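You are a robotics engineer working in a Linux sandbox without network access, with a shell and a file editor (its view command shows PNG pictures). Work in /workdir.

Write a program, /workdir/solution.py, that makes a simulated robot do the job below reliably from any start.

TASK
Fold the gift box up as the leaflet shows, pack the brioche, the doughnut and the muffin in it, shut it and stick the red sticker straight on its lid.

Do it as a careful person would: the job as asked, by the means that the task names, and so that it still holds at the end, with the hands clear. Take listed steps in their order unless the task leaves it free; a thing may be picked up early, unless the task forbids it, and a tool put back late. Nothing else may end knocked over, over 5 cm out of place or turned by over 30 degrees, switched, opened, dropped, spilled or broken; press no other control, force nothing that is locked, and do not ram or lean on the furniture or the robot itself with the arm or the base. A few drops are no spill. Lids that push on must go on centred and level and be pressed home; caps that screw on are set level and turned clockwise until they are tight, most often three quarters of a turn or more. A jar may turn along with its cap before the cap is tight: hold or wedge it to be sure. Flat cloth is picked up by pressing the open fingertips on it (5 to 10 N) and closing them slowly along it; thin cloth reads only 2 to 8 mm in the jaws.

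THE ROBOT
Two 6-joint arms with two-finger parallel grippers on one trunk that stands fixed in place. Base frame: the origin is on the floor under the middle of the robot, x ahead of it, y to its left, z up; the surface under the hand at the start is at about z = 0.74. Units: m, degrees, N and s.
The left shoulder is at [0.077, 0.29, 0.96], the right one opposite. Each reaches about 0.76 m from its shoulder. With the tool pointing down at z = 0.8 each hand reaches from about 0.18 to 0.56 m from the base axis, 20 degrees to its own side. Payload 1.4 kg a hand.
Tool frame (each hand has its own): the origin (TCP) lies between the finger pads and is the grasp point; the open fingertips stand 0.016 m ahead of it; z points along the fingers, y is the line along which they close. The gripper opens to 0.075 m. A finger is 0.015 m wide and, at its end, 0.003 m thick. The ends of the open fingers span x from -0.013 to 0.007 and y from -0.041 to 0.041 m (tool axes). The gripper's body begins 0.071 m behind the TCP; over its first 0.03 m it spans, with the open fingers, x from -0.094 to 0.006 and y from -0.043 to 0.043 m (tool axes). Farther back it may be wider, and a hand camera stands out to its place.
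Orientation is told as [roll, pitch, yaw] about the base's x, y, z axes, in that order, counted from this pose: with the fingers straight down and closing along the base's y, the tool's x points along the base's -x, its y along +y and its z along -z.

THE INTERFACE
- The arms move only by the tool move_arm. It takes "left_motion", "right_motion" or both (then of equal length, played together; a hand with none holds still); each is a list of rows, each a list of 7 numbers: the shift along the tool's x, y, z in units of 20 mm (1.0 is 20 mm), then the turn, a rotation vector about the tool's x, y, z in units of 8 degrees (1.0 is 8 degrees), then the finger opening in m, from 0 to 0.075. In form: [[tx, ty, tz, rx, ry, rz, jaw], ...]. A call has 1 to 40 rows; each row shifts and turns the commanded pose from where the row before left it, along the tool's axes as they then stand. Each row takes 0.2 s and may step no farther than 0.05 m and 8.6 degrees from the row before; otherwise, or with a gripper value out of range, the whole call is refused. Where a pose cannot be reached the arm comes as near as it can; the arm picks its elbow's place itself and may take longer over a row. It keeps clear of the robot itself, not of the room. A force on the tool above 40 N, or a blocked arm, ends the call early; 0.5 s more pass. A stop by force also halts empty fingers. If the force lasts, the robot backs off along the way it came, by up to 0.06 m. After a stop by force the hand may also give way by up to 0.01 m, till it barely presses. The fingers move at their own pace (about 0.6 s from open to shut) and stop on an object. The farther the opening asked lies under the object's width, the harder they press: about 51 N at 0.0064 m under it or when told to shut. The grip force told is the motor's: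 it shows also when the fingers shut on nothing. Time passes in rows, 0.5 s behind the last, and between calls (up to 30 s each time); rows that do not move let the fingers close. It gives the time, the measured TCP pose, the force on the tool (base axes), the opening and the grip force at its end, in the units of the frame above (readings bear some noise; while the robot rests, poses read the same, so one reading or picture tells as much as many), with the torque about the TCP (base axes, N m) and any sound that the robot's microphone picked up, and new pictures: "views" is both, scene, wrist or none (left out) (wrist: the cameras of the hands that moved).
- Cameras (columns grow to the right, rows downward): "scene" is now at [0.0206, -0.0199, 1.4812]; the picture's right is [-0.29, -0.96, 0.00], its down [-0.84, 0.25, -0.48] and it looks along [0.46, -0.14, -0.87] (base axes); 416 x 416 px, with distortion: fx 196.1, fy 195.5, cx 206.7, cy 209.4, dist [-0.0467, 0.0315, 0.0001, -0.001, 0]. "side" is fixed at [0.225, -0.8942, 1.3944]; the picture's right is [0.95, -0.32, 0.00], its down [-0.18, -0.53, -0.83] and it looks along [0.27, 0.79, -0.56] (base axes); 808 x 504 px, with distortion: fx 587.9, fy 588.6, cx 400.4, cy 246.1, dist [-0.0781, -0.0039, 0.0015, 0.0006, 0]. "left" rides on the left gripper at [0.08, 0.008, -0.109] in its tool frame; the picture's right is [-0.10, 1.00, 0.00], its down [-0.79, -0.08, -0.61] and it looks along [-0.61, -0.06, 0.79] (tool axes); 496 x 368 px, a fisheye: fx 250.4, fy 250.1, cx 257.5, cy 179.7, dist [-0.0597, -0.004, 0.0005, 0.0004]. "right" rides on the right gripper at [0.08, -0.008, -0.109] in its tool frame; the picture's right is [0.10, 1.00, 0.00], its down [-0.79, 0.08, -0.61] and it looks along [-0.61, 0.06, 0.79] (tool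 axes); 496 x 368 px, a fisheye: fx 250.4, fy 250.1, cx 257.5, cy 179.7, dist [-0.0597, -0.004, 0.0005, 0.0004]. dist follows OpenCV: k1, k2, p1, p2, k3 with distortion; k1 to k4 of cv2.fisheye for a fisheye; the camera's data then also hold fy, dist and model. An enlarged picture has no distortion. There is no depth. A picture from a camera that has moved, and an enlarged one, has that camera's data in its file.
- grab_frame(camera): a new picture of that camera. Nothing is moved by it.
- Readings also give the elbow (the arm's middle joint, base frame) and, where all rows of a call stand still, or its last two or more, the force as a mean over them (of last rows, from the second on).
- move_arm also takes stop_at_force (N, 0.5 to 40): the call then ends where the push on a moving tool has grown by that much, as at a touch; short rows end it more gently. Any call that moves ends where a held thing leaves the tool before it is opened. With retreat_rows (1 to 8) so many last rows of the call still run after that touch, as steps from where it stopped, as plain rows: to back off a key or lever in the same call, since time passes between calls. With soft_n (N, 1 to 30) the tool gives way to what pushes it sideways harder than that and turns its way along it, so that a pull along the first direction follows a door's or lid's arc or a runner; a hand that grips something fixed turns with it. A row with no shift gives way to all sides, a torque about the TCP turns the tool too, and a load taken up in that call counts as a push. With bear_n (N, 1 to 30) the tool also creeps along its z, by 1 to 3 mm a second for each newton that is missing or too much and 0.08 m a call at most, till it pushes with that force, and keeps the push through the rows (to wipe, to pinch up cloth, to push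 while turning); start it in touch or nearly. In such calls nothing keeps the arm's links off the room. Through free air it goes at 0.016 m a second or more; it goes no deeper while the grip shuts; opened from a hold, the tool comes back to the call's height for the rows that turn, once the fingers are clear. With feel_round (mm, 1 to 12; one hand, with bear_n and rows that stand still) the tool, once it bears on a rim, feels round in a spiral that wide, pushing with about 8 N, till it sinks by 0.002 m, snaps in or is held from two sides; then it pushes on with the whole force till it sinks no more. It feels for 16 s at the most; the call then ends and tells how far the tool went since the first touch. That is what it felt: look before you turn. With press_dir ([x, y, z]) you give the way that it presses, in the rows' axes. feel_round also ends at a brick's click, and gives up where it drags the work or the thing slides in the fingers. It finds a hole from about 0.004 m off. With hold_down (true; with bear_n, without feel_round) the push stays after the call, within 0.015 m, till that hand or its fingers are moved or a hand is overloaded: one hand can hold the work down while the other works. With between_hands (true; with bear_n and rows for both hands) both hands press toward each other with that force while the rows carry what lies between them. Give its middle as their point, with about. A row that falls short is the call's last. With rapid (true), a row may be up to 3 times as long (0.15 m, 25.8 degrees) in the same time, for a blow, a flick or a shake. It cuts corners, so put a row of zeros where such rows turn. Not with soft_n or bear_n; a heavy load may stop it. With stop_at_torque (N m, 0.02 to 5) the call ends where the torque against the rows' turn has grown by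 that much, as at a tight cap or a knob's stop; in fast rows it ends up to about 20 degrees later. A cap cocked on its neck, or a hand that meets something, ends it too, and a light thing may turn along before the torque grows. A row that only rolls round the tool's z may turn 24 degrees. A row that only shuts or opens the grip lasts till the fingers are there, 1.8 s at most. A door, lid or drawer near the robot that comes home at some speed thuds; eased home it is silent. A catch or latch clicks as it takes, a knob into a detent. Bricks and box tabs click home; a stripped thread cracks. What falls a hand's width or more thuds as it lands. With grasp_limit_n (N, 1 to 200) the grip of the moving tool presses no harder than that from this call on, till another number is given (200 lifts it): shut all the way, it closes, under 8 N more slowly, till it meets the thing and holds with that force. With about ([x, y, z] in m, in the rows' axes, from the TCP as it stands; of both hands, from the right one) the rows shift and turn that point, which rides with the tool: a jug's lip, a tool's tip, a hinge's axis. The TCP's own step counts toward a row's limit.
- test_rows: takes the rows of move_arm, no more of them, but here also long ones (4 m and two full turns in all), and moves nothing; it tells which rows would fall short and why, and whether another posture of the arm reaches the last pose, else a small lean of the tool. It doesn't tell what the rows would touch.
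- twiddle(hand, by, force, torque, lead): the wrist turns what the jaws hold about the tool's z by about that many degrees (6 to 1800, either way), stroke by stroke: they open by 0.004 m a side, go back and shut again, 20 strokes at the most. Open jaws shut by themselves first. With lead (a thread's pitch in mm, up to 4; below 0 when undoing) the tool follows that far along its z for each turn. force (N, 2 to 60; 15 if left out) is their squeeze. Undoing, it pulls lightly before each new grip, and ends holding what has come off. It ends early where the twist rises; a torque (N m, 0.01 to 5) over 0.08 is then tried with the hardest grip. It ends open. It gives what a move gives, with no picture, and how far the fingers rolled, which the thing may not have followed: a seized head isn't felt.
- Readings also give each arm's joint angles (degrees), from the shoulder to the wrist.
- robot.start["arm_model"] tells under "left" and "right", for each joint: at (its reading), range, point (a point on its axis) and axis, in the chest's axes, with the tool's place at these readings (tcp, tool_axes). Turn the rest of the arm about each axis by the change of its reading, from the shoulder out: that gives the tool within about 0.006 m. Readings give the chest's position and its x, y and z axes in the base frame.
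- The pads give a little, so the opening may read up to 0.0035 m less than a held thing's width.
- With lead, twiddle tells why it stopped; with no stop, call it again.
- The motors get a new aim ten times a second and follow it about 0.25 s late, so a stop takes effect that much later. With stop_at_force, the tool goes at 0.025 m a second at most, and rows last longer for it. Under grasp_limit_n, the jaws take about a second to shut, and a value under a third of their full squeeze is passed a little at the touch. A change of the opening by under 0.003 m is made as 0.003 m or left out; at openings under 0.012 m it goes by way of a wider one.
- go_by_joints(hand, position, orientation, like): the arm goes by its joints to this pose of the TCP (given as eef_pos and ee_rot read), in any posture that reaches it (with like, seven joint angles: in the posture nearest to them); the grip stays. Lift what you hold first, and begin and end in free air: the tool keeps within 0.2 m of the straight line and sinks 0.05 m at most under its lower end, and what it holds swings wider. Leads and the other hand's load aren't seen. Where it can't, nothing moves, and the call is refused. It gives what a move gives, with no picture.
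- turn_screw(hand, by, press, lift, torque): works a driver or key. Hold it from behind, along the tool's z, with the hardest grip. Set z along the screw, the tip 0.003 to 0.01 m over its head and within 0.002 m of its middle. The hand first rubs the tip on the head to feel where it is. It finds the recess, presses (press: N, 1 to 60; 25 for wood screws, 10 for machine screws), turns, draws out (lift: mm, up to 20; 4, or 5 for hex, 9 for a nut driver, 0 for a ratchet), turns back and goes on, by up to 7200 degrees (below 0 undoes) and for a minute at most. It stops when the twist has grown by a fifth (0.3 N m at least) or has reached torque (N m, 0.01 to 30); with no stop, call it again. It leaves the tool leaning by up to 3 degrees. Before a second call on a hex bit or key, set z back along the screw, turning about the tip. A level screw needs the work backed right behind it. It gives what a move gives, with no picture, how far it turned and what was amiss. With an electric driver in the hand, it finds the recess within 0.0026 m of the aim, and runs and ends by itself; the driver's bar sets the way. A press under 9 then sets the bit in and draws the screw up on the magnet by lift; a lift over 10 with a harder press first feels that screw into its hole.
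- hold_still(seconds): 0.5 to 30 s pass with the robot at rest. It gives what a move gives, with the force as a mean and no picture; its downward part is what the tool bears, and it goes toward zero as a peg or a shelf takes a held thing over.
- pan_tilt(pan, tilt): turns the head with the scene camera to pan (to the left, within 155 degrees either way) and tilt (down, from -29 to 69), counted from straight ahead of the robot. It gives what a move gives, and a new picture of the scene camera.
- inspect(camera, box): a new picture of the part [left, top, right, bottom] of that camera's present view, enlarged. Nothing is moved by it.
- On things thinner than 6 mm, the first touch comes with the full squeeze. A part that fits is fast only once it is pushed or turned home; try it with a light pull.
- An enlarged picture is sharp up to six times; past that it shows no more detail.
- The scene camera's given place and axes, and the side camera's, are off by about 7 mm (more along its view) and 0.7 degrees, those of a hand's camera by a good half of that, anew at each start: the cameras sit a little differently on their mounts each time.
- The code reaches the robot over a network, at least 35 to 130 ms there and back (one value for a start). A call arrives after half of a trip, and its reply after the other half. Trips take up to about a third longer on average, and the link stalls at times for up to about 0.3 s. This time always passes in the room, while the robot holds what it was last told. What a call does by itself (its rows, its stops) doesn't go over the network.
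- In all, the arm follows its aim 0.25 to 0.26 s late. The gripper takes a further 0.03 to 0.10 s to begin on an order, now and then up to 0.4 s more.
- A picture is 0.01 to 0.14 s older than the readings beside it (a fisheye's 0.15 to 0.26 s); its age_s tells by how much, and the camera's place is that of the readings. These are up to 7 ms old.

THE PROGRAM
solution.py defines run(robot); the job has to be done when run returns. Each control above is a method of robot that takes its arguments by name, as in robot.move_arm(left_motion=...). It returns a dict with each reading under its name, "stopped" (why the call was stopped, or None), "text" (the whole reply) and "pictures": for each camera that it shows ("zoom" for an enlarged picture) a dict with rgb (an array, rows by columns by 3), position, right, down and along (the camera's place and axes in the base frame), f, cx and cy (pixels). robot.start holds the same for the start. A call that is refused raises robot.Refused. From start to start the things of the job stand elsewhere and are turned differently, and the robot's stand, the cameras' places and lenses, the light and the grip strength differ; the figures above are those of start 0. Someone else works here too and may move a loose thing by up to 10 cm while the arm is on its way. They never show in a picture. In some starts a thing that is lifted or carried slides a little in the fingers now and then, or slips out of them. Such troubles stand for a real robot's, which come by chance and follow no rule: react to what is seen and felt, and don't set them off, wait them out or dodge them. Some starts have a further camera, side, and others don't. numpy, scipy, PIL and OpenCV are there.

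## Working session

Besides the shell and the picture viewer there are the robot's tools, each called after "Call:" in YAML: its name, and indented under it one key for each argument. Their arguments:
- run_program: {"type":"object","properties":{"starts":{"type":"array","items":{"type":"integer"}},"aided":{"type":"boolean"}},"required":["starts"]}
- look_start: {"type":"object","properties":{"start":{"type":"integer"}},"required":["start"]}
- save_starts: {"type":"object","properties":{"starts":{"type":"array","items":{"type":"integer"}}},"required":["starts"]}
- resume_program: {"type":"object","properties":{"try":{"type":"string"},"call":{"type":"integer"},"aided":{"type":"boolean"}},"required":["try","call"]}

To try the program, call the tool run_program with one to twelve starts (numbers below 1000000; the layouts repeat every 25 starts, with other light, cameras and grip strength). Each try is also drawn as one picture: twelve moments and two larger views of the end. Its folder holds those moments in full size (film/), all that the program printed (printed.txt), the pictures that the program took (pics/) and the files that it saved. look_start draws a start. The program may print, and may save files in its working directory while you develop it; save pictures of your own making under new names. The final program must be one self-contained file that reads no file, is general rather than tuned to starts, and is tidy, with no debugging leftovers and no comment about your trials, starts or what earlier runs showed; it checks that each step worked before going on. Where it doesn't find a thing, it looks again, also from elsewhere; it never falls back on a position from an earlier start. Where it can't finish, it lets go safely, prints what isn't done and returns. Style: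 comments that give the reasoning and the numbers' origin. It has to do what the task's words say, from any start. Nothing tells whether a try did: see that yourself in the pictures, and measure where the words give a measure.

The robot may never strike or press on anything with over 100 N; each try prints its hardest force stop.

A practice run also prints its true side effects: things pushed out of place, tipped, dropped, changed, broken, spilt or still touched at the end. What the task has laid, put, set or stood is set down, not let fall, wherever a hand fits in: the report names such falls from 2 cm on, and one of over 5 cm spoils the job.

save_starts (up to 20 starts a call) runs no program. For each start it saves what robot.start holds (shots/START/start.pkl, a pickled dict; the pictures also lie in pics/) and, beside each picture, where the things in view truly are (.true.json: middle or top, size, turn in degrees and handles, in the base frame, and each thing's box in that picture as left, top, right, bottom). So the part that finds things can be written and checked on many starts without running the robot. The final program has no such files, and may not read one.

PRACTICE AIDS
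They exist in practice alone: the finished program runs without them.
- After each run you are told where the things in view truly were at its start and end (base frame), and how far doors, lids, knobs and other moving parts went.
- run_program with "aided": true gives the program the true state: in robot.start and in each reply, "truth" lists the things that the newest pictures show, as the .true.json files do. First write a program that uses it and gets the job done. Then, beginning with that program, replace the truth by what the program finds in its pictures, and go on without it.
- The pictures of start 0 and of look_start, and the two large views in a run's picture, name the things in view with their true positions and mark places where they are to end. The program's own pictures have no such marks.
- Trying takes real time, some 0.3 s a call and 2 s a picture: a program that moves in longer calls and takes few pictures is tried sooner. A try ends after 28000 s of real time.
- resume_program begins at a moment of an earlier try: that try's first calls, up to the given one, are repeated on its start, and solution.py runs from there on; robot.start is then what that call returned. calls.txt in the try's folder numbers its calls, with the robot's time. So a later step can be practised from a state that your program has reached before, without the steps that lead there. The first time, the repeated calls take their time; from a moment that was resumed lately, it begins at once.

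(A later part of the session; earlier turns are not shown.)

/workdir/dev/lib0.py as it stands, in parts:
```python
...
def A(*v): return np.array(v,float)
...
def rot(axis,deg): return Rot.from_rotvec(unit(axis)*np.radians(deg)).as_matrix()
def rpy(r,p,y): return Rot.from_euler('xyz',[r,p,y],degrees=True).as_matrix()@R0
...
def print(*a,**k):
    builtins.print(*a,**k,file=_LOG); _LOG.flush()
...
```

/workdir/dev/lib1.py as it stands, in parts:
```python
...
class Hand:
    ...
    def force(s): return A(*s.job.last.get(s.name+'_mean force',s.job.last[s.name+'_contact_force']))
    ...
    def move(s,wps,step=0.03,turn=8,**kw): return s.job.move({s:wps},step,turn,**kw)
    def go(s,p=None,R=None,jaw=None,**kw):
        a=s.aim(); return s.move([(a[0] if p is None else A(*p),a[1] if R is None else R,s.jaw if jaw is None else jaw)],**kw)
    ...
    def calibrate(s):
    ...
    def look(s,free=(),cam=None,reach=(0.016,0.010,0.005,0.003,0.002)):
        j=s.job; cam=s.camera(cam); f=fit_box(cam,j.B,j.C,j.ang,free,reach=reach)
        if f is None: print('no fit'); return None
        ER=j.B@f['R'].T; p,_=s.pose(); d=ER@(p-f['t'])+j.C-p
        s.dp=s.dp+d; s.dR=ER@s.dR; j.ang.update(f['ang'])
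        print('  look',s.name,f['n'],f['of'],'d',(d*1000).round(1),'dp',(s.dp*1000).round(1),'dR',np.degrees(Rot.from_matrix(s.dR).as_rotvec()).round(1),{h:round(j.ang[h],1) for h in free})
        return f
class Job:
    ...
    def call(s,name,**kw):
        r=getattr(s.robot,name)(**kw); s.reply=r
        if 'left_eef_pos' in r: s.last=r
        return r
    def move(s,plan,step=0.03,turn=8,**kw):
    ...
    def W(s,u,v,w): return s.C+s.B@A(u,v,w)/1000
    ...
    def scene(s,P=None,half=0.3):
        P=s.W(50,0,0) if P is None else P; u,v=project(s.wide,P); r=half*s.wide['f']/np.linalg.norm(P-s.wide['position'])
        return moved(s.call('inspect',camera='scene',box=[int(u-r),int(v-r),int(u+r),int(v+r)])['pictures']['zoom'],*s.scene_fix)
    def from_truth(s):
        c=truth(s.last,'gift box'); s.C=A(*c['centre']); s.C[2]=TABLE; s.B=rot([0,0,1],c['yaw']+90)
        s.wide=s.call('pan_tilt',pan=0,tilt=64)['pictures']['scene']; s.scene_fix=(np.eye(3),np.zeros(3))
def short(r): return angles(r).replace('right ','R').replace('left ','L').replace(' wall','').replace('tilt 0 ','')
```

```bash
cd /workdir; ls dev runs; cat dev/lib0.py
```

```text
dev:
a1.py
a2.py
a3.py
a4.py
blank_rect.png
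boxmodel.py
cal.pkl
e1.py
e2.py
e3.py
e4.py
e5.py
e6.py
e7.py
ld.py
lib0.py
lib1.py
m.png
montage.py
u.py

runs:
003_start0
004_start0
005_start16
006_start22
007_start21
008_start21
009_start21
010_start21
011_start21
012_start21
013_start21
import time, pickle
import numpy as np, cv2
from scipy.spatial.transform import Rotation as Rot
np.set_printoptions(precision=4, suppress=True, linewidth=160)
R0=np.diag([-1.,1.,-1.])
def A(*v): return np.array(v,float)
def unit(v): v=np.asarray(v,float); return v/np.linalg.norm(v)
def rot(axis,deg): return Rot.from_rotvec(unit(axis)*np.radians(deg)).as_matrix()
def rpy(r,p,y): return Rot.from_euler('xyz',[r,p,y],degrees=True).as_matrix()@R0
def to_rpy(R): return Rot.from_matrix(R@R0).as_euler('xyz',degrees=True)
class Bot:
    def __init__(s,robot):
        s.robot=robot; s.last=robot.start; s.log=[]
        s.cmd={h:s.pose(h) for h in('left','right')}
        s.jaw={h:float(np.clip(s.last[h+'_gripper_width'],0,0.075)) for h in('left','right')}
    def pose(s,h): return A(*s.last[h+'_eef_pos']), rpy(*s.last[h+'_ee_rot'])
    def show(s,h,tag=''):
        r=s.last; p,R=s.pose(h)
        print(tag,h[0],'t',r['clock'],'p',p,'rot',r[h+'_ee_rot'],'d',np.round((p-s.cmd[h][0])*1000,1),'F',r[h+'_contact_force'],'w',r[h+'_gripper_width'],'stop',r['stopped'])
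    def rows(s,h,wps,step=0.03,turn=8):
        p,R=s.cmd[h]; out=[]
        for (p1,R1,j) in wps:
            rv=Rot.from_matrix(R.T@R1).as_rotvec()
            n=max(1,int(np.ceil(max(np.linalg.norm(p1-p)/step,np.degrees(np.linalg.norm(rv))/turn)-1e-6)))
            d=(p1-p)/n
            for k in range(n):
                out.append([*(R.T@d/0.02),*(np.degrees(rv)/n/8),j]); R=R@Rot.from_rotvec(rv/n).as_matrix()
            p=p1
        return [[float(x) for x in r] for r in out],(p,R)
    def go(s,h,p=None,R=None,jaw=None,step=0.03,turn=8,**kw):
        p=s.cmd[h][0] if p is None else A(*p); R=s.cmd[h][1] if R is None else R
        if jaw is not None: s.jaw[h]=jaw
        rows,end=s.rows(h,[(p,R,s.jaw[h])],step,turn)
        for i in range(0,len(rows),40):
            s.last=s.robot.move_arm(**{h+'_motion':rows[i:i+40]},**kw)
        s.cmd[h]=end
        return s.last
import builtins
_LOG=open('log.txt','w')
def print(*a,**k):
    builtins.print(*a,**k,file=_LOG); _LOG.flush()
def project(cam,P):
    P=np.asarray(P,float); d=P-cam['position']
    x,y,z=d@A(*cam['right']),d@A(*cam['down']),d@A(*cam['along'])
    k=cam.get('dist')
    if k is None: u,v=x/z,y/z
    elif cam['model']=='fisheye':
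        r=np.hypot(x,y)+1e-12; t=np.arctan2(r,z); t2=t*t
        s=t*(1+t2*(k[0]+t2*(k[1]+t2*(k[2]+t2*k[3]))))/r; u,v=x*s,y*s
    else:
        a,b=x/z,y/z; r2=a*a+b*b; s=1+r2*(k[0]+r2*(k[1]+r2*k[4]))
        u=a*s+2*k[2]*a*b+k[3]*(r2+2*a*a); v=b*s+k[2]*(r2+2*b*b)+2*k[3]*a*b
    return np.stack([cam['f']*u+cam['cx'],cam.get('fy',cam['f'])*v+cam['cy']],-1)
def zoom(robot,cam,name,P,half):
    u,v=project(cam,P); return robot.inspect(camera=name,box=[int(u-half),int(v-half),int(u+half),int(v+half)])
def truth(r,name):
    for t in r.get('truth',[]):
        if t['name']==name: return t
def angles(r):
    o=' '.join(f"{t['name'][9:]}={t['now']}" for t in r['truth'] if 'now' in t and abs(t['now'])>0.6)
    b=truth(r,'gift box')
    return (f"box {b['centre']} {b['yaw']} tilt {b['tilt']} " if b else '')+o
def frame(z,y):
    z=unit(z); y=unit(np.asarray(y,float)-z*np.dot(y,z)); return np.stack([np.cross(y,z),y,z],1)
def path(b,h,wps,step=0.01,turn=8,**kw):
    rows,end=b.rows(h,wps,step,turn)
    for i in range(0,len(rows),40):
        b.last=b.robot.move_arm(**{h+'_motion':rows[i:i+40]},**kw)
    b.cmd[h]=end; b.jaw[h]=wps[-1][2]
    return b.last
```

```bash
cd /workdir; cat dev/boxmodel.py dev/lib1.py; cat dev/ld.py dev/u.py dev/montage.py
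```

```text
# ---- the blank: (u, v) in mm; u to the lid, v to the left
def mirror(pts): return [(u,-v) for u,v in pts]
def both(pts): return pts+mirror(pts)[::-1]
EAR=[(54.5,113.5),(54.5,158.7),(58,162),(91,162),(105,137),(106.5,113.5)]
PANELS={
 'base':(None,None,[(-52,-115.7),(-52,115.7),(52,115.7),(52,-115.7)]),
 'front':('base',('u',-52),both([(-52,113.9),(-108.2,113.9),(-108.2,10.8),(-102.8,9.5),(-99,5.6),(-97.3,0.5)])),
 'back':('base',('u',52),both([(52,113.9),(107.8,113.9)])),
 'lid':('back',('u',107.8),both([(107.8,108),(209.3,108)])),
 'tuck':('lid',('u',209.3),both([(209.3,103.6),(239.2,103.6),(245.8,102.1),(253.3,97.5),(258.4,89.8),(260.2,81)]))}
for side,sg in(('L',1),('R',-1)):
    m=(lambda p:p) if sg>0 else mirror
    PANELS.update({
     'fear'+side:('front',('v',113.5*sg),m([(-u,v) for u,v in EAR])),
     'bear'+side:('back',('v',113.5*sg),m(EAR)),
     'outer'+side:('base',('v',115.7*sg),m([(-53,115.7),(-53,171.8),(53,171.8),(53,115.7)])),
     'top'+side:('outer'+side,('v',171.8*sg),m([(-50,171.8),(-49.8,176.4),(49.8,176.4),(50,171.8)])),
     'inner'+side:('top'+side,('v',176.4*sg),m([(-49.8,176.4),(-47,231.8),(47,231.8),(49.8,176.4)])),
     'wing'+side:('lid',('v',107.7*sg),m([(110.3,107.7),(111.3,116.3),(114.5,123.3),(120,131),(130.5,141),(140.2,148.2),(153.5,155.8),(187.8,155.8),(205.3,107.7)]))})
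HINGES=[n for n in PANELS if n!='base']
def panel_frames(ang):
    """For each panel (R, t): flat point (u, v, 0) in m -> box frame."""
    F={'base':(np.eye(3),A(0,0,0.00075))}
    for n in HINGES:
        parent,(ax,c),_=PANELS[n]; a=np.radians(ang.get(n,0.0))*np.sign(c); cs,sn=np.cos(a),np.sin(a)
        if ax=='u': R=np.array([[cs,0,-sn],[0,1,0],[sn,0,cs]]); p=A(c/1000,0,0)
        else: R=np.array([[1,0,0],[0,cs,-sn],[0,sn,cs]]); p=A(0,c/1000,0)
        Rp,tp=F[parent]; F[n]=(Rp@R,tp+Rp@(p-R@p))
    return F
def _samples():
    out={}
    for n,(_,_,poly) in PANELS.items():
        P=np.array(poly,float)/1000; Q=np.roll(P,-1,0)
        sg=np.sign(np.sum(P[:,0]*Q[:,1]-P[:,1]*Q[:,0])); pts=[];tan=[];nor=[]
        for a,b in zip(P,Q):
            L=np.linalg.norm(b-a); k=int(L/0.004+0.3)
            t=(b-a)/L
            for s in (np.arange(k)+0.5)/max(k,1):
                pts.append([*(a+s*(b-a)),0]); tan.append([*t,0]); nor.append([sg*t[1],-sg*t[0],0])
        out[n]=(np.array(pts),np.array(tan),np.array(nor))
    return out
SAMPLES=_samples()
NAMES=list(PANELS)
OWNER=np.concatenate([[i]*len(SAMPLES[n][0]) for i,n in enumerate(NAMES)])
def _masks():
    out={}
    for n,(_,_,poly) in PANELS.items():
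        m=np.zeros((1100,1100),np.uint8); cv2.fillPoly(m,[np.round((np.array(poly)[:,::-1]+275)*2).astype(np.int32)],1); out[n]=m.astype(bool)
    return out
MASKS=_masks()
def edge_points(F,k=0):
    return np.concatenate([SAMPLES[n][k]@F[n][0].T+(F[n][1] if k==0 else 0) for n in NAMES])
def first_hit(F,eye,D):
    """Index of the panel that each ray meets first (-1: none), and how far along."""
    best=np.full(len(D),np.inf); who=np.full(len(D),-1)
    for i,n in enumerate(NAMES):
        R,t=F[n]; o=(eye-t)@R; d=D@R
        s=-o[2]/np.where(np.abs(d[:,2])<1e-9,1e-9,d[:,2])
        ij=np.clip(np.round((o[:2]+s[:,None]*d[:,:2])*2000+550),0,1099).astype(int)
        hit=MASKS[n][ij[:,0],ij[:,1]]&(s>0)&(s<best)
        best[hit]=s[hit]; who[hit]=i
    return who,best
def visible_edges(F,eye):
    """For each edge sample: seen?, the panel behind it, and the outward direction across the view."""
    P,T,N=edge_points(F),edge_points(F,1),edge_points(F,2)
    V=P-eye; V/=np.linalg.norm(V,axis=1,keepdims=True)
    O=np.cross(V,T); O/=np.linalg.norm(O,axis=1,keepdims=True)+1e-12
    face=np.sum(O*N,1); O*=np.sign(face)[:,None]
    win,_=first_hit(F,eye,P-0.0012*O-eye); wout,_=first_hit(F,eye,P+0.003*O-eye)
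    return (win==OWNER)&(np.abs(face)>0.12),wout,O
def sample(img,uv):
    sh=uv.shape[:-1]; uv=uv.reshape(sh[0],-1,2).astype(np.float32)
    o=cv2.remap(img,uv[...,0],uv[...,1],cv2.INTER_LINEAR,borderMode=cv2.BORDER_CONSTANT)
    return o.reshape(*sh,*img.shape[2:])
def fit_box(cam,R,t,ang,free=(),dof='xyzabc',reach=(0.012,0.006,0.003,0.002),prior=None):
    """Fits the box's pose (R, t) and the hinges in free to the picture's edges."""
    img=cv2.GaussianBlur(cam['rgb'].astype(np.float32),(0,0),0.7)
    ang=dict(ang); eye_w=A(*cam['position']); cols=['xyzabc'.index(c) for c in dof]
    for r in reach:
        F=panel_frames(ang); eye=(eye_w-t)@R
        seen,behind,O=visible_edges(F,eye); sil=seen&(behind<0); idx=np.flatnonzero(sil)
        P=edge_points(F)[idx]; O=O[idx]
        K=25; s=np.linspace(-r-0.002,r+0.002,2*K+1)
        uv=project(cam,(P[:,None]+s[None,:,None]*O[:,None])@R.T+t)
        c=sample(img,uv); red=c[...,0]-c[...,1]; tone=red/(c[...,0]+c[...,1]+20)
        pink=(tone>0.045)&(tone<0.33)&(c[...,2]>0.78*c[...,1]); green=tone<-0.035
        px=np.linalg.norm(uv[:,-1]-uv[:,0],axis=1)/(s[-1]-s[0])
        w=max(2,int(np.ceil(max(0.0012,2.2/np.median(px))/(s[1]-s[0]))))
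        g=np.zeros_like(red); g[:,1:-1]=red[:,:-2]-red[:,2:]
        ok=np.zeros_like(pink); ok[:,w:-w]=pink[:,:-2*w]&green[:,2*w:]
        sc=np.where(ok,g,0)*np.exp(-0.5*(s/r)**2); j=sc.argmax(1); n=np.arange(len(j)); good=sc[n,j]>0
        win=np.clip(j[:,None]+np.arange(-w,w+1),0,2*K); gw=np.maximum(g[n[:,None],win],0)**2
        off=(gw*s[win]).sum(1)/(gw.sum(1)+1e-9)
        idx,P,O,off=idx[good],P[good],O[good],off[good]
        if len(idx)<15: return None
        # the measured edge lies in a plane through the eye; Gauss-Newton on the distance to it
        Q=(P+off[:,None]*O)@R.T+t; Tn=edge_points(F,1)[idx]@R.T
        Nw=np.cross(Q-eye_w,Tn); Nw/=np.linalg.norm(Nw,axis=1,keepdims=True)
        for _ in range(4):
            F=panel_frames(ang); Pb=edge_points(F)[idx]; Pw=Pb@R.T+t
            e=np.sum((Pw-Q)*Nw,1)
            J=np.c_[Nw,np.cross(Pw-t,Nw)][:,cols]
            for h in free:
                d=(edge_points(panel_frames({**ang,h:ang.get(h,0)+1}))[idx]-Pb)@R.T
                J=np.c_[J,np.sum(d*Nw,1)*57.3]
            sig=max(0.0004,1.5*np.median(np.abs(e))); wt=1/(1+(e/sig/1.5)**2)
            H=J.T@(J*wt[:,None]); x=-np.linalg.solve(H+1e-5*np.eye(len(H)),J.T@(wt*e))
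            d=np.zeros(6); d[cols]=x[:len(cols)]
            t=t+d[:3]; R=Rot.from_rotvec(d[3:]).as_matrix()@R
            for h,a in zip(free,x[len(cols):]): ang[h]=ang.get(h,0)+np.degrees(a)
    return dict(R=R,t=t,ang=ang,n=int((np.abs(e)<0.001).sum()),of=int(sil.sum()),rms=float(np.median(np.abs(e))),cov=np.linalg.inv(H+1e-9*np.eye(len(H)))*0.001**2)
def draw_box(cam,R,t,ang,col=(0,255,255),img=None):
    img=cam['rgb'].copy() if img is None else img
    F=panel_frames(ang); seen,_,_=visible_edges(F,(A(*cam['position'])-t)@R)
    for u,v in project(cam,edge_points(F)[seen]@R.T+t):
        if 0<=u<img.shape[1]-1 and 0<=v<img.shape[0]-1: img[int(round(v)),int(round(u))]=col
    return img
class Arm:
    def __init__(s,model,origin):
        k=[0,1,3,4,5,6]
        s.q0=A(*model['at'])[k]; s.lim=np.array(model['range'])[k]; s.pt=np.array(model['point'])[k]+origin
        s.ax=np.array([unit(model['axis'][i]) for i in k]); s.tcp=A(*model['tcp'])+origin
        s.R=Rot.from_matrix(np.array(model['tool_axes']).T).as_matrix()
    def fk(s,q):
        R=np.eye(3); t=np.zeros(3); pts=[]; axs=[]
        for Ri,p,a in zip(Rot.from_rotvec(s.ax*np.radians(q-s.q0)[:,None]).as_matrix(),s.pt,s.ax):
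            pts.append(R@p+t); axs.append(R@a); t=t+R@(p-Ri@p); R=R@Ri
        return R@s.tcp+t,R@s.R,np.array(pts),np.array(axs)
    def ik(s,p,R,q):
        q=q.copy()
        for _ in range(40):
            p1,R1,pts,axs=s.fk(q); e=np.r_[p-p1,0.2*Rot.from_matrix(R@R1.T).as_rotvec()]
            if np.linalg.norm(e)<2e-4: return q
            J=np.r_[np.cross(axs,p1-pts).T,0.2*axs.T]
            d=np.degrees(J.T@np.linalg.solve(J@J.T+1e-5*np.eye(6),e)); q+=d*min(1,25/np.abs(d).max())
        return None
TABLE=0.74
JOINTS=[0,1,3,4,5,6]
TIP=A(0.0055,0.0015,0.016)
def rays(cam,uv):
    """Unit rays through pixels of an enlarged (undistorted) picture."""
    uv=np.asarray(uv,float); d=((uv[...,0]-cam['cx'])/cam['f'])[...,None]*cam['right']+((uv[...,1]-cam['cy'])/cam['f'])[...,None]*cam['down']+cam['along']
    return d/np.linalg.norm(d,axis=-1,keepdims=True)
def moved(cam,R,t):
    c=dict(cam); c['position']=R@cam['position']+t
    for k in('right','down','along'): c[k]=R@cam[k]
    return c
def tones(rgb):
    c=rgb.astype(np.float32); tone=(c[...,0]-c[...,1])/(c[...,0]+c[...,1]+20)
    return (tone>0.045)&(tone<0.33)&(c[...,2]>0.78*c[...,1]), tone<-0.035
class Hand:
    def __init__(s,job,name):
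        s.job=job; s.name=name; s.sg=1 if name=='left' else -1
        st=job.robot.start; s.arm=Arm(st['arm_model'][name],A(*st['chest position']))
        s.jaw=float(np.clip(st[name+'_gripper_width'],0,0.075)); s.sync()
        s.dp=np.zeros(3); s.dR=np.eye(3); s.mount=(np.eye(3),np.zeros(3))
    def read(s): r=s.job.last; return A(*r[s.name+'_eef_pos']),rpy(*r[s.name+'_ee_rot'])
    def sync(s): s.cp,s.cR=s.read()
    def pose(s): p,R=s.read(); return p+s.dp,s.dR@R
    def aim(s): return s.cp+s.dp,s.dR@s.cR
    def q(s): return A(*s.job.last[s.name+'_joint angles'])[JOINTS]
    def force(s): return A(*s.job.last.get(s.name+'_mean force',s.job.last[s.name+'_contact_force']))
    def width(s): return s.job.last[s.name+'_gripper_width']
    def steps(s,wps,step,turn):
        p,R=s.cp,s.cR; out=[]
        for p1,R1,jaw in wps:
            p1=p1-s.dp; R1=s.dR.T@R1; rv=Rot.from_matrix(R.T@R1).as_rotvec()
            n=max(1,int(np.ceil(max(np.linalg.norm(p1-p)/step,np.degrees(np.linalg.norm(rv))/turn)-1e-6)))
            out+=[(p+(p1-p)*k/n,R@Rot.from_rotvec(rv*k/n).as_matrix(),jaw) for k in range(1,n+1)]
            p,R=p1,R1
        return out
    def rows(s,poses):
        out=[]
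        for p,R,jaw in poses:
            out.append([float(x) for x in(*(s.cR.T@(p-s.cp)/0.02),*(np.degrees(Rot.from_matrix(s.cR.T@R).as_rotvec())/8),jaw)])
            s.cp,s.cR,s.jaw=p,R,jaw
        return out
    def move(s,wps,step=0.03,turn=8,**kw): return s.job.move({s:wps},step,turn,**kw)
    def go(s,p=None,R=None,jaw=None,**kw):
        a=s.aim(); return s.move([(a[0] if p is None else A(*p),a[1] if R is None else R,s.jaw if jaw is None else jaw)],**kw)
    def in_tool(s,cam):
        p,R=s.read(); return moved(cam,R.T,-R.T@p)
    def camera(s,cam=None):
        cam=cam or s.job.call('grab_frame',camera=s.name)['pictures'][s.name]
        p,R=s.pose(); return moved(moved(s.in_tool(cam),*s.mount),R,p)
    def calibrate(s):
        full=s.in_tool(s.job.robot.start['pictures'][s.name]) if False else s.in_tool(s.job.call('grab_frame',camera=s.name)['pictures'][s.name])
        tips=[TIP*A(1,sg,1)+A(0,sg*s.width()/2,0) for sg in(-1,1)]
        u,v=project(full,(tips[0]+tips[1])/2)
        cam=s.in_tool(s.job.call('inspect',camera=s.name,box=[int(u-100),int(v-74),int(u+100),int(v+74)])['pictures']['zoom'])
        g=cv2.GaussianBlur(cam['rgb'].max(2).astype(np.float32),(0,0),0.8); found=[]
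        for tip in tips:
            u,v=np.round(project(cam,tip)).astype(int); r=int(0.016*cam['f']/0.15)
            u0,v0=max(0,u-r),max(0,v-r); w=g[v0:v+int(1.5*r),u0:u+r]
            bg,fg=np.percentile(w[:r//3],30),np.percentile(w[-r//2:],15)
            _,lab,stats,_=cv2.connectedComponentsWithStats((w<(bg+fg)/2).astype(np.uint8))
            ys,xs=np.nonzero(lab==1+np.argmax(stats[1:,4])); top=ys.min()
            found.append((u0+xs[ys<top+r/14].mean(),v0+top-0.5))
        r0,r1=rays(cam,found); n=unit(np.cross(r0,r1)); gap=tips[1]-tips[0]
        flat=unit(gap-n*(gap@n))*np.linalg.norm(gap)
        a,b=np.linalg.lstsq(np.c_[-r0,r1],flat,rcond=None)[0]
        R=Rot.from_rotvec(np.cross(unit(flat),unit(gap))).as_matrix()
        s.mount=(R,tips[0]-R@(cam['position']+a*r0))
        print(s.name,'mount',np.round((R@cam['position']+s.mount[1]-cam['position'])*1000,1),np.degrees(Rot.from_matrix(R).as_rotvec()).round(2))
    def look(s,free=(),cam=None,reach=(0.016,0.010,0.005,0.003,0.002)):
        j=s.job; cam=s.camera(cam); f=fit_box(cam,j.B,j.C,j.ang,free,reach=reach)
        if f is None: print('no fit'); return None
        ER=j.B@f['R'].T; p,_=s.pose(); d=ER@(p-f['t'])+j.C-p
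        s.dp=s.dp+d; s.dR=ER@s.dR; j.ang.update(f['ang'])
        print('  look',s.name,f['n'],f['of'],'d',(d*1000).round(1),'dp',(s.dp*1000).round(1),'dR',np.degrees(Rot.from_matrix(s.dR).as_rotvec()).round(1),{h:round(j.ang[h],1) for h in free})
        return f
class Job:
    def __init__(s,robot):
        s.robot=robot; s.last=robot.start; s.L=Hand(s,'left'); s.R=Hand(s,'right'); s.ang={}
    def call(s,name,**kw):
        r=getattr(s.robot,name)(**kw); s.reply=r
        if 'left_eef_pos' in r: s.last=r
        return r
    def move(s,plan,step=0.03,turn=8,**kw):
        poses={h:h.steps(w,step,turn) for h,w in plan.items()}; n=max(len(p) for p in poses.values())
        for p in poses.values(): p+=[p[-1]]*(n-len(p))
        for i in range(0,n,40):
            r=s.call('move_arm',**{h.name+'_motion':h.rows(p[i:i+40]) for h,p in poses.items()},**kw)
            extra=[l for l in r['text'].split('\n') if not l.startswith(('left_','right_','chest','head','clock','left joints','right joints'))]
            if extra: print('  !!',extra)
            if r['stopped'] or 'out of reach' in r['text']:
                print('  STOP',r['stopped'])
                for h in poses: h.sync()
                return False
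        return True
    def W(s,u,v,w): return s.C+s.B@A(u,v,w)/1000
    def local(s,p): return s.B.T@(p-s.C)*1000
    def scene(s,P=None,half=0.3):
        P=s.W(50,0,0) if P is None else P; u,v=project(s.wide,P); r=half*s.wide['f']/np.linalg.norm(P-s.wide['position'])
        return moved(s.call('inspect',camera='scene',box=[int(u-r),int(v-r),int(u+r),int(v+r)])['pictures']['zoom'],*s.scene_fix)
    def from_truth(s):
        c=truth(s.last,'gift box'); s.C=A(*c['centre']); s.C[2]=TABLE; s.B=rot([0,0,1],c['yaw']+90)
        s.wide=s.call('pan_tilt',pan=0,tilt=64)['pictures']['scene']; s.scene_fix=(np.eye(3),np.zeros(3))
def short(r): return angles(r).replace('right ','R').replace('left ','L').replace(' wall','').replace('tilt 0 ','')
import re,os
src=open('/workdir/dev/lib0.py').read().replace("_LOG=open('log.txt','w')","import sys; _LOG=sys.stdout")
exec(src); exec(open('/workdir/dev/boxmodel.py').read())
from PIL import Image
import json,glob
def load(f):
    f=f.replace('.png','').replace('.json','')
    c=json.load(open(f+'.json')); c={k:(np.array(v) if isinstance(v,list) else v) for k,v in c.items()}
    c['rgb']=np.array(Image.open(f+'.png').convert('RGB')); return c
def tile(ims,out='/workdir/dev/m.png',cols=3):
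    H=max(i.shape[0] for i in ims); W=max(i.shape[1] for i in ims); M=np.zeros((H*((len(ims)+cols-1)//cols),W*cols,3),np.uint8)
    for k,i in enumerate(ims): M[k//cols*H:k//cols*H+i.shape[0],k%cols*W:k%cols*W+i.shape[1]]=i
    Image.fromarray(M).save(out)
import json,glob,numpy as np,cv2
from PIL import Image
from scipy.spatial.transform import Rotation as Rot
np.set_printoptions(precision=4, suppress=True, linewidth=160)
def load(f):
    f=f.replace('.png','').replace('.json','')
    c=json.load(open(f+'.json')); c={k:(np.array(v) if isinstance(v,list) else v) for k,v in c.items()}
    c['rgb']=np.array(Image.open(f+'.png').convert('RGB')); return c
def project(cam,P):
    P=np.asarray(P,float); d=P-cam['position']
    x,y,z=d@cam['right'],d@cam['down'],d@cam['along']
    k=cam.get('dist')
    if k is None: u,v=x/z,y/z
    elif cam['model']=='fisheye':
        r=np.hypot(x,y)+1e-12; t=np.arctan2(r,z); t2=t*t
        s=t*(1+t2*(k[0]+t2*(k[1]+t2*(k[2]+t2*k[3]))))/r; u,v=x*s,y*s
    else:
        a,b=x/z,y/z; r2=a*a+b*b; s=1+r2*(k[0]+r2*(k[1]+r2*k[4]))
        u=a*s+2*k[2]*a*b+k[3]*(r2+2*a*a); v=b*s+k[2]*(r2+2*b*b)+2*k[3]*a*b
    return np.stack([cam['f']*u+cam['cx'],cam.get('fy',cam['f'])*v+cam['cy']],-1)
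def warp(cam,O,ex,ey,W,H):
    j,i=np.meshgrid(np.arange(W),np.arange(H))
    uv=project(cam,O+j[...,None]*ex+i[...,None]*ey).astype(np.float32)
    ok=(uv[...,0]>1)&(uv[...,1]>1)&(uv[...,0]<cam['rgb'].shape[1]-2)&(uv[...,1]<cam['rgb'].shape[0]-2)
    return cv2.remap(cam['rgb'],uv[...,0],uv[...,1],cv2.INTER_CUBIC),ok
import sys
from PIL import Image, ImageDraw
def montage(files, out, cols=2, w=None):
    ims=[Image.open(f).convert('RGB') for f in files]
    if w: ims=[i.resize((w,int(i.height*w/i.width)),Image.LANCZOS) for i in ims]
    W=max(i.width for i in ims); H=max(i.height for i in ims)
    rows=(len(ims)+cols-1)//cols
    M=Image.new('RGB',(W*cols,H*rows))
    for k,i in enumerate(ims):
        ImageDraw.Draw(i).text((3,3),'/'.join(files[k].split('/')[-1:])[:-4],fill=(255,255,0))
        M.paste(i,((k%cols)*W,(k//cols)*H))
    M.save(out)
if __name__=='__main__':
    out=sys.argv[1]; cols=int(sys.argv[2]); w=int(sys.argv[3])
    montage(sys.argv[4:],out,cols,w or None)
```

View /workdir/start0/pics/000_side.png

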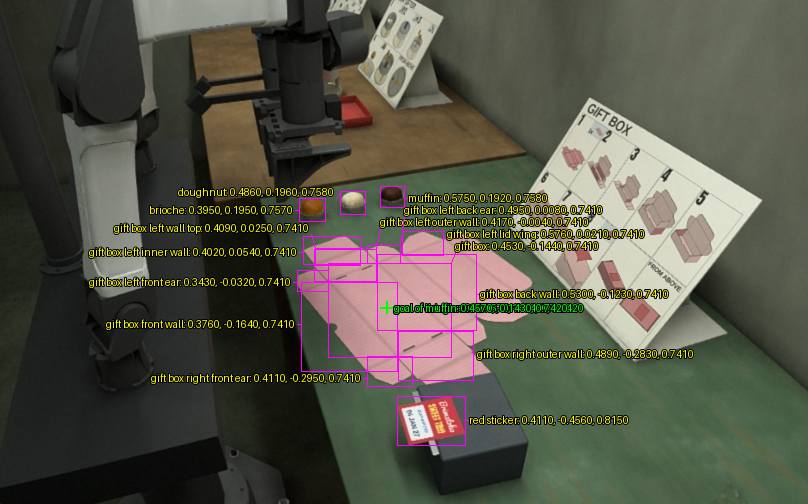

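```bash
cd /workdir; cat dev/e5.py dev/e6.py; cat runs/012_start21/log.txt | head -60; ls runs/011_start21 runs/011_start21/pics runs/011_start21/film; nproc; free -g
```

```text
def run(robot):
    j=Job(robot); j.from_truth(); W=j.W; B=j.B; L,R=j.L,j.R
    j.move({L:[(W(0,200,130),B@rpy(0,0,0),0.075)],R:[(W(0,-60,130),B@rpy(0,0,0),0.075)]})
    L.calibrate(); R.calibrate(); L.look(); R.look()
    def trial(h,u,edge,Lh,tilt,push,press,top,hinge):
        sg=h.sg; Rr=B@rpy(-sg*tilt,0,0); print('TRIAL',h.name,u,edge,tilt,push,press)
        def tip(v,w): return (W(u,sg*v,w)-Rr@A(0,sg*0.0375,0.016),Rr,0.075)
        def st(tag,pic=False):
            if pic:
                h.look(hinge,reach=(0.008,0.004,0.002))
                j.call('inspect',camera=h.name,box=[260+sg*62-45,110,260+sg*62+45,177])
            p,Rm=h.pose(); print(tag,j.local(p+Rm@A(0,sg*0.0375,0.016)).round(1),h.force(),short(j.last))
        h.move([tip(edge+12,110)]); h.move([tip(edge+12,20)]); h.look(); 
        h.move([tip(edge+12,5),tip(edge+8,-press)],0.005); st('down',1)
        h.move([tip(edge-push,-press)],0.005); st('push',1)
        for a0,a1 in [(0,8),(8,16),(16,32),(32,60),(60,top)]:
            h.move([tip(edge-Lh+Lh*np.cos(np.radians(a))-push*np.cos(np.radians(a))**2,(Lh-push*0.3)*np.sin(np.radians(a))) for a in np.arange(a0+4,a1+1,4)],0.01); st(a1,a1 in(8,16))
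        h.move([tip(edge+15,50),tip(edge+15,110)],0.02); st('away')
    RL=B@rpy(-20,0,0)
    j.move({L:[(W(0,60,100),RL,0)],R:[(W(0,-200,120),B,0.075)] if 0 else [(W(0,-200,120),B@rpy(0,0,0),0.075)]}); L.look(); L.go(W(0,40,25)); L.go(W(0,40,-15),step=0.01)
    trial(R,-75,162,48.5,20,38,3,88,['fearR'])
    trial(R,75,162,48.5,35,38,3,88,['bearR'])
    trial(R,0,232,56,10,38,3,88,['innerR'])
    j.call('hold_still',seconds=20); print(short(j.last))
def run(robot):
    j=Job(robot); j.from_truth(); W=j.W; B=j.B; L,R=j.L,j.R
    j.move({L:[(W(0,200,130),B@rpy(0,0,0),0.075)],R:[(W(0,-60,130),B@rpy(0,0,0),0.075)]})
    L.calibrate(); R.calibrate(); R.look()
    j.move({L:[(W(30,90,100),B@rpy(-25,0,0),0)],R:[(W(-60,-120,120),B@rpy(15,-30,0),0.0)]}); L.look(); L.go(W(30,70,25)); L.go(W(35,70,-15),step=0.01)
    def tip(u,w,pitch,v=-70):
        Rr=B@rpy(15,pitch,0); return (W(u,v,w)-Rr@A(0,0,0.016),Rr,0)
    R.move([tip(-125,40,-30)]); R.look()
    R.move([tip(-122,-12,-30),tip(-104,-12,-30)],0.01); print(short(j.last))
    def arc(a,r=42): return tip(-52-r*np.cos(np.radians(a))-5*np.sin(np.radians(a)),r*np.sin(np.radians(a))-5*np.cos(np.radians(a)),-30+min(a,90)/3)
    for top in(30,60,90,110,135,160):
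        R.move([arc(a) for a in range(0,top+1,10)],0.02); print('to',top,short(j.last),R.force())
        j.scene(W(-40,0,20),0.15)
        R.move([arc(a) for a in range(top,-1,-10)],0.02); print('  back',short(j.last))
        j.call('hold_still',seconds=3); print('  3s',short(j.last))
    j.call('hold_still',seconds=30); print('  30s',short(j.last))
    j.call('hold_still',seconds=30); print('  60s',short(j.last))
    j.scene(W(-40,0,20),0.15)
left mount [-0.2 -4.  -6.4] [-0.3   0.    0.54]
right mount [ 1.2  2.2 -3.2] [ 0.14  0.   -0.24]
  look right 301 416 d [ 3.5 -5.4 -1.1] dp [ 3.5 -5.4 -1.1] dR [-0.6  1.6 -0.9] {}
  look left 263 418 d [  6.8   6.2 -14.7] dp [  6.8   6.2 -14.7] dR [1.1 1.8 0.2] {}
  !! ["right hand out of reach, approached as far as the arm can: row 3 (row 3: the arm would meet the robot's body; short by 0.017 m and 0.0 degrees)"]
  STOP None
  look right 307 399 d [-3.  -0.3 -4.9] dp [ 0.5 -5.7 -6. ] dR [-0.7  1.7 -0. ] {}
  !! ["right hand out of reach, approached as far as the arm can: row 1 (row 1: the arm would meet the robot's body; short by 0.009 m and 0.0 degrees)"]
  STOP None
box [0.391, -0.008, 0.741] -88.0 
  !! ["right hand out of reach, approached as far as the arm can: row 1 (row 1: the arm would meet the robot's body; short by 0.017 m and 0.0 degrees)"]
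  STOP None
to 30 box [0.391, -0.008, 0.741] -88.0  [ 0.   0.2 -0.4]
  !! ["right hand out of reach, approached as far as the arm can: row 1 (row 1: the arm would meet the robot's body; short by 0.017 m and 3.0 degrees)"]
  STOP None
  back box [0.391, -0.008, 0.741] -88.0 
  3s box [0.391, -0.008, 0.741] -88.0 
  !! ["right hand out of reach, approached as far as the arm can: row 1 (row 1: the arm would meet the robot's body; short by 0.018 m and 0.0 degrees)"]
  STOP None
to 60 box [0.391, -0.008, 0.741] -88.0  [ 0.5 -0.2 -0.2]
  !! ["right hand out of reach, approached as far as the arm can: row 6 (row 6: the arm would meet the robot's body; short by 0.007 m and 3.0 degrees)"]
  STOP None
  back box [0.391, -0.008, 0.741] -88.0 
  3s box [0.391, -0.008, 0.741] -88.0 
  !! ["right hand out of reach, approached as far as the arm can: row 1 (row 1: the arm would meet the robot's body; short by 0.014 m and 6.0 degrees)"]
  STOP None
to 90 box [0.391, -0.008, 0.741] -88.0  [ 0.4  0.2 -0.2]
  !! ["right hand out of reach, approached as far as the arm can: row 9 (row 9: the arm would meet the robot's body; short by 0.006 m and 3.0 degrees)"]
  STOP None
  back box [0.391, -0.008, 0.741] -88.0 
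  3s box [0.391, -0.008, 0.741] -88.0 
  !! ["right hand out of reach, approached as far as the arm can: row 1 (row 1: the arm would meet the robot's body; short by 0.014 m and 6.0 degrees)"]
  STOP None
to 110 box [0.391, -0.008, 0.741] -88.0  [ 0.9  0.6 -0.4]
  !! ["right hand out of reach, approached as far as the arm can: row 11 (row 11: the arm would meet the robot's body; short by 0.005 m and 2.0 degrees)"]
  STOP None
  back box [0.391, -0.008, 0.741] -88.0 
  3s box [0.391, -0.008, 0.741] -88.0 
  !! ["right hand out of reach, approached as far as the arm can: row 1 (row 1: the arm would meet the robot's body; short by 0.015 m and 6.0 degrees)"]
  STOP None
to 135 box [0.391, -0.008, 0.741] -88.0  [-0.1  0.9  0.4]
  !! ["right hand out of reach, approached as far as the arm can: row 15 (row 15: the arm would meet the robot's body; short by 0.008 m and 3.0 degrees)"]
  STOP None
  back box [0.391, -0.008, 0.741] -88.0 
  3s box [0.391, -0.008, 0.741] -88.0 
  !! ["right hand out of reach, approached as far as the arm can: row 1 (row 1: the arm would meet the robot's body; short by 0.014 m and 6.0 degrees)"]
  STOP None
to 160 box [0.391, -0.008, 0.741] -88.0  [ 0.8  0.7 -1.3]
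  !! ["right hand out of reach, approached as far as the arm can: row 17 (row 17: the arm would meet the robot's body; short by 0.006 m and 3.0 degrees)"]
  STOP None
  back box [0.391, -0.008, 0.741] -88.0 
  3s box [0.391, -0.008, 0.741] -88.0 
  30s box [0.391, -0.008, 0.741] -88.0 
  60s box [0.392, -0.008, 0.741] -88.0 
runs/011_start21:
calls.txt
film
film.png
log.txt
pics
printed.txt
solution.py

runs/011_start21/film:
00_0s.png
01_1s.png
02_7s.png
03_18s.png
04_24s.png
05_32s.png
06_37s.png
07_43s.png
08_49s.png
09_60s.png
10_82s.png
11_82s.png

runs/011_start21/pics:
000_left.json
000_left.png
000_right.json
000_right.png
000_scene.json
000_scene.png
000_side.json
000_side.png
001_scene.json
001_scene.png
003_left.json
003_left.png
004_zoom.json
004_zoom.png
005_right.json
005_right.png
006_zoom.json
006_zoom.png
007_left.json
007_left.png
008_right.json
008_right.png
011_left.json
011_left.png
017_right.json
017_right.png
019_right.json
019_right.png
020_zoom.json
020_zoom.png
022_right.json
022_right.png
023_zoom.json
023_zoom.png
026_right.json
026_right.png
027_zoom.json
027_zoom.png
029_right.json
029_right.png
030_zoom.json
030_zoom.png
038_right.json
038_right.png
041_right.json
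041_right.png
042_zoom.json
042_zoom.png
044_right.json
044_right.png
045_zoom.json
045_zoom.png
047_right.json
047_right.png
048_zoom.json
048_zoom.png
051_right.json
051_right.png
052_zoom.json
052_zoom.png
060_right.json
060_right.png
063_right.json
063_right.png
064_zoom.json
064_zoom.png
066_right.json
066_right.png
067_zoom.json
067_zoom.png
069_right.json
069_right.png
070_zoom.json
070_zoom.png
072_right.json
072_right.png
073_zoom.json
073_zoom.png
2
               total        used        free      shared  buff/cache   available
Mem:               3           0           3           0           0           3
Swap:              0           0           0
```

```bash
cd /workdir; cat > dev/e8.py <<'EOF'
def run(robot):
    j=Job(robot); j.from_truth(); W=j.W; B=j.B; L,R=j.L,j.R
    j.move({L:[(W(0,200,130),B@rpy(0,0,0),0.075)],R:[(W(0,-60,130),B@rpy(0,0,0),0.075)]})
    L.calibrate(); R.calibrate(); R.look()
    def ori(pitch): return B@rot([0,1,0],pitch)@rot([1,0,0],15)@rpy(0,0,80)
    j.move({L:[(W(30,90,100),B@rpy(-25,0,0),0)],R:[(W(-60,-120,120),ori(-15),0.0)]}); L.look(); L.go(W(30,70,25)); L.go(W(35,70,-15),step=0.01)
    def tip(u,w,pitch,v=-70):
        Rr=ori(pitch); return (W(u,v,w)-Rr@A(0,0,0.016),Rr,0)
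    R.move([tip(-120,40,-25)]); R.look()
    R.move([tip(-118,-12,-25),tip(-102,-12,-25)],0.01); print(short(j.last))
    def arc(a,r=42): return tip(-52-r*np.cos(np.radians(a))-5*np.sin(np.radians(a)),r*np.sin(np.radians(a))-5*np.cos(np.radians(a)),-25+min(a,90)/4)
    for top in(30,60,90,110,135,160):
        R.move([arc(a) for a in range(0,top+1,10)],0.02); j.scene(W(-40,0,20),0.15); print('to',top,short(j.reply),R.force())
        R.move([arc(a) for a in range(top,-1,-10)],0.02); print('  back',short(j.last))
        j.call('hold_still',seconds=3); print('  3s',short(j.last))
    j.call('hold_still',seconds=30); print('  30s',short(j.last))
    j.scene(W(-40,0,20),0.15)
EOF
cat dev/lib0.py dev/boxmodel.py dev/lib1.py dev/e8.py > solution.py
```

```text
(no output)
```

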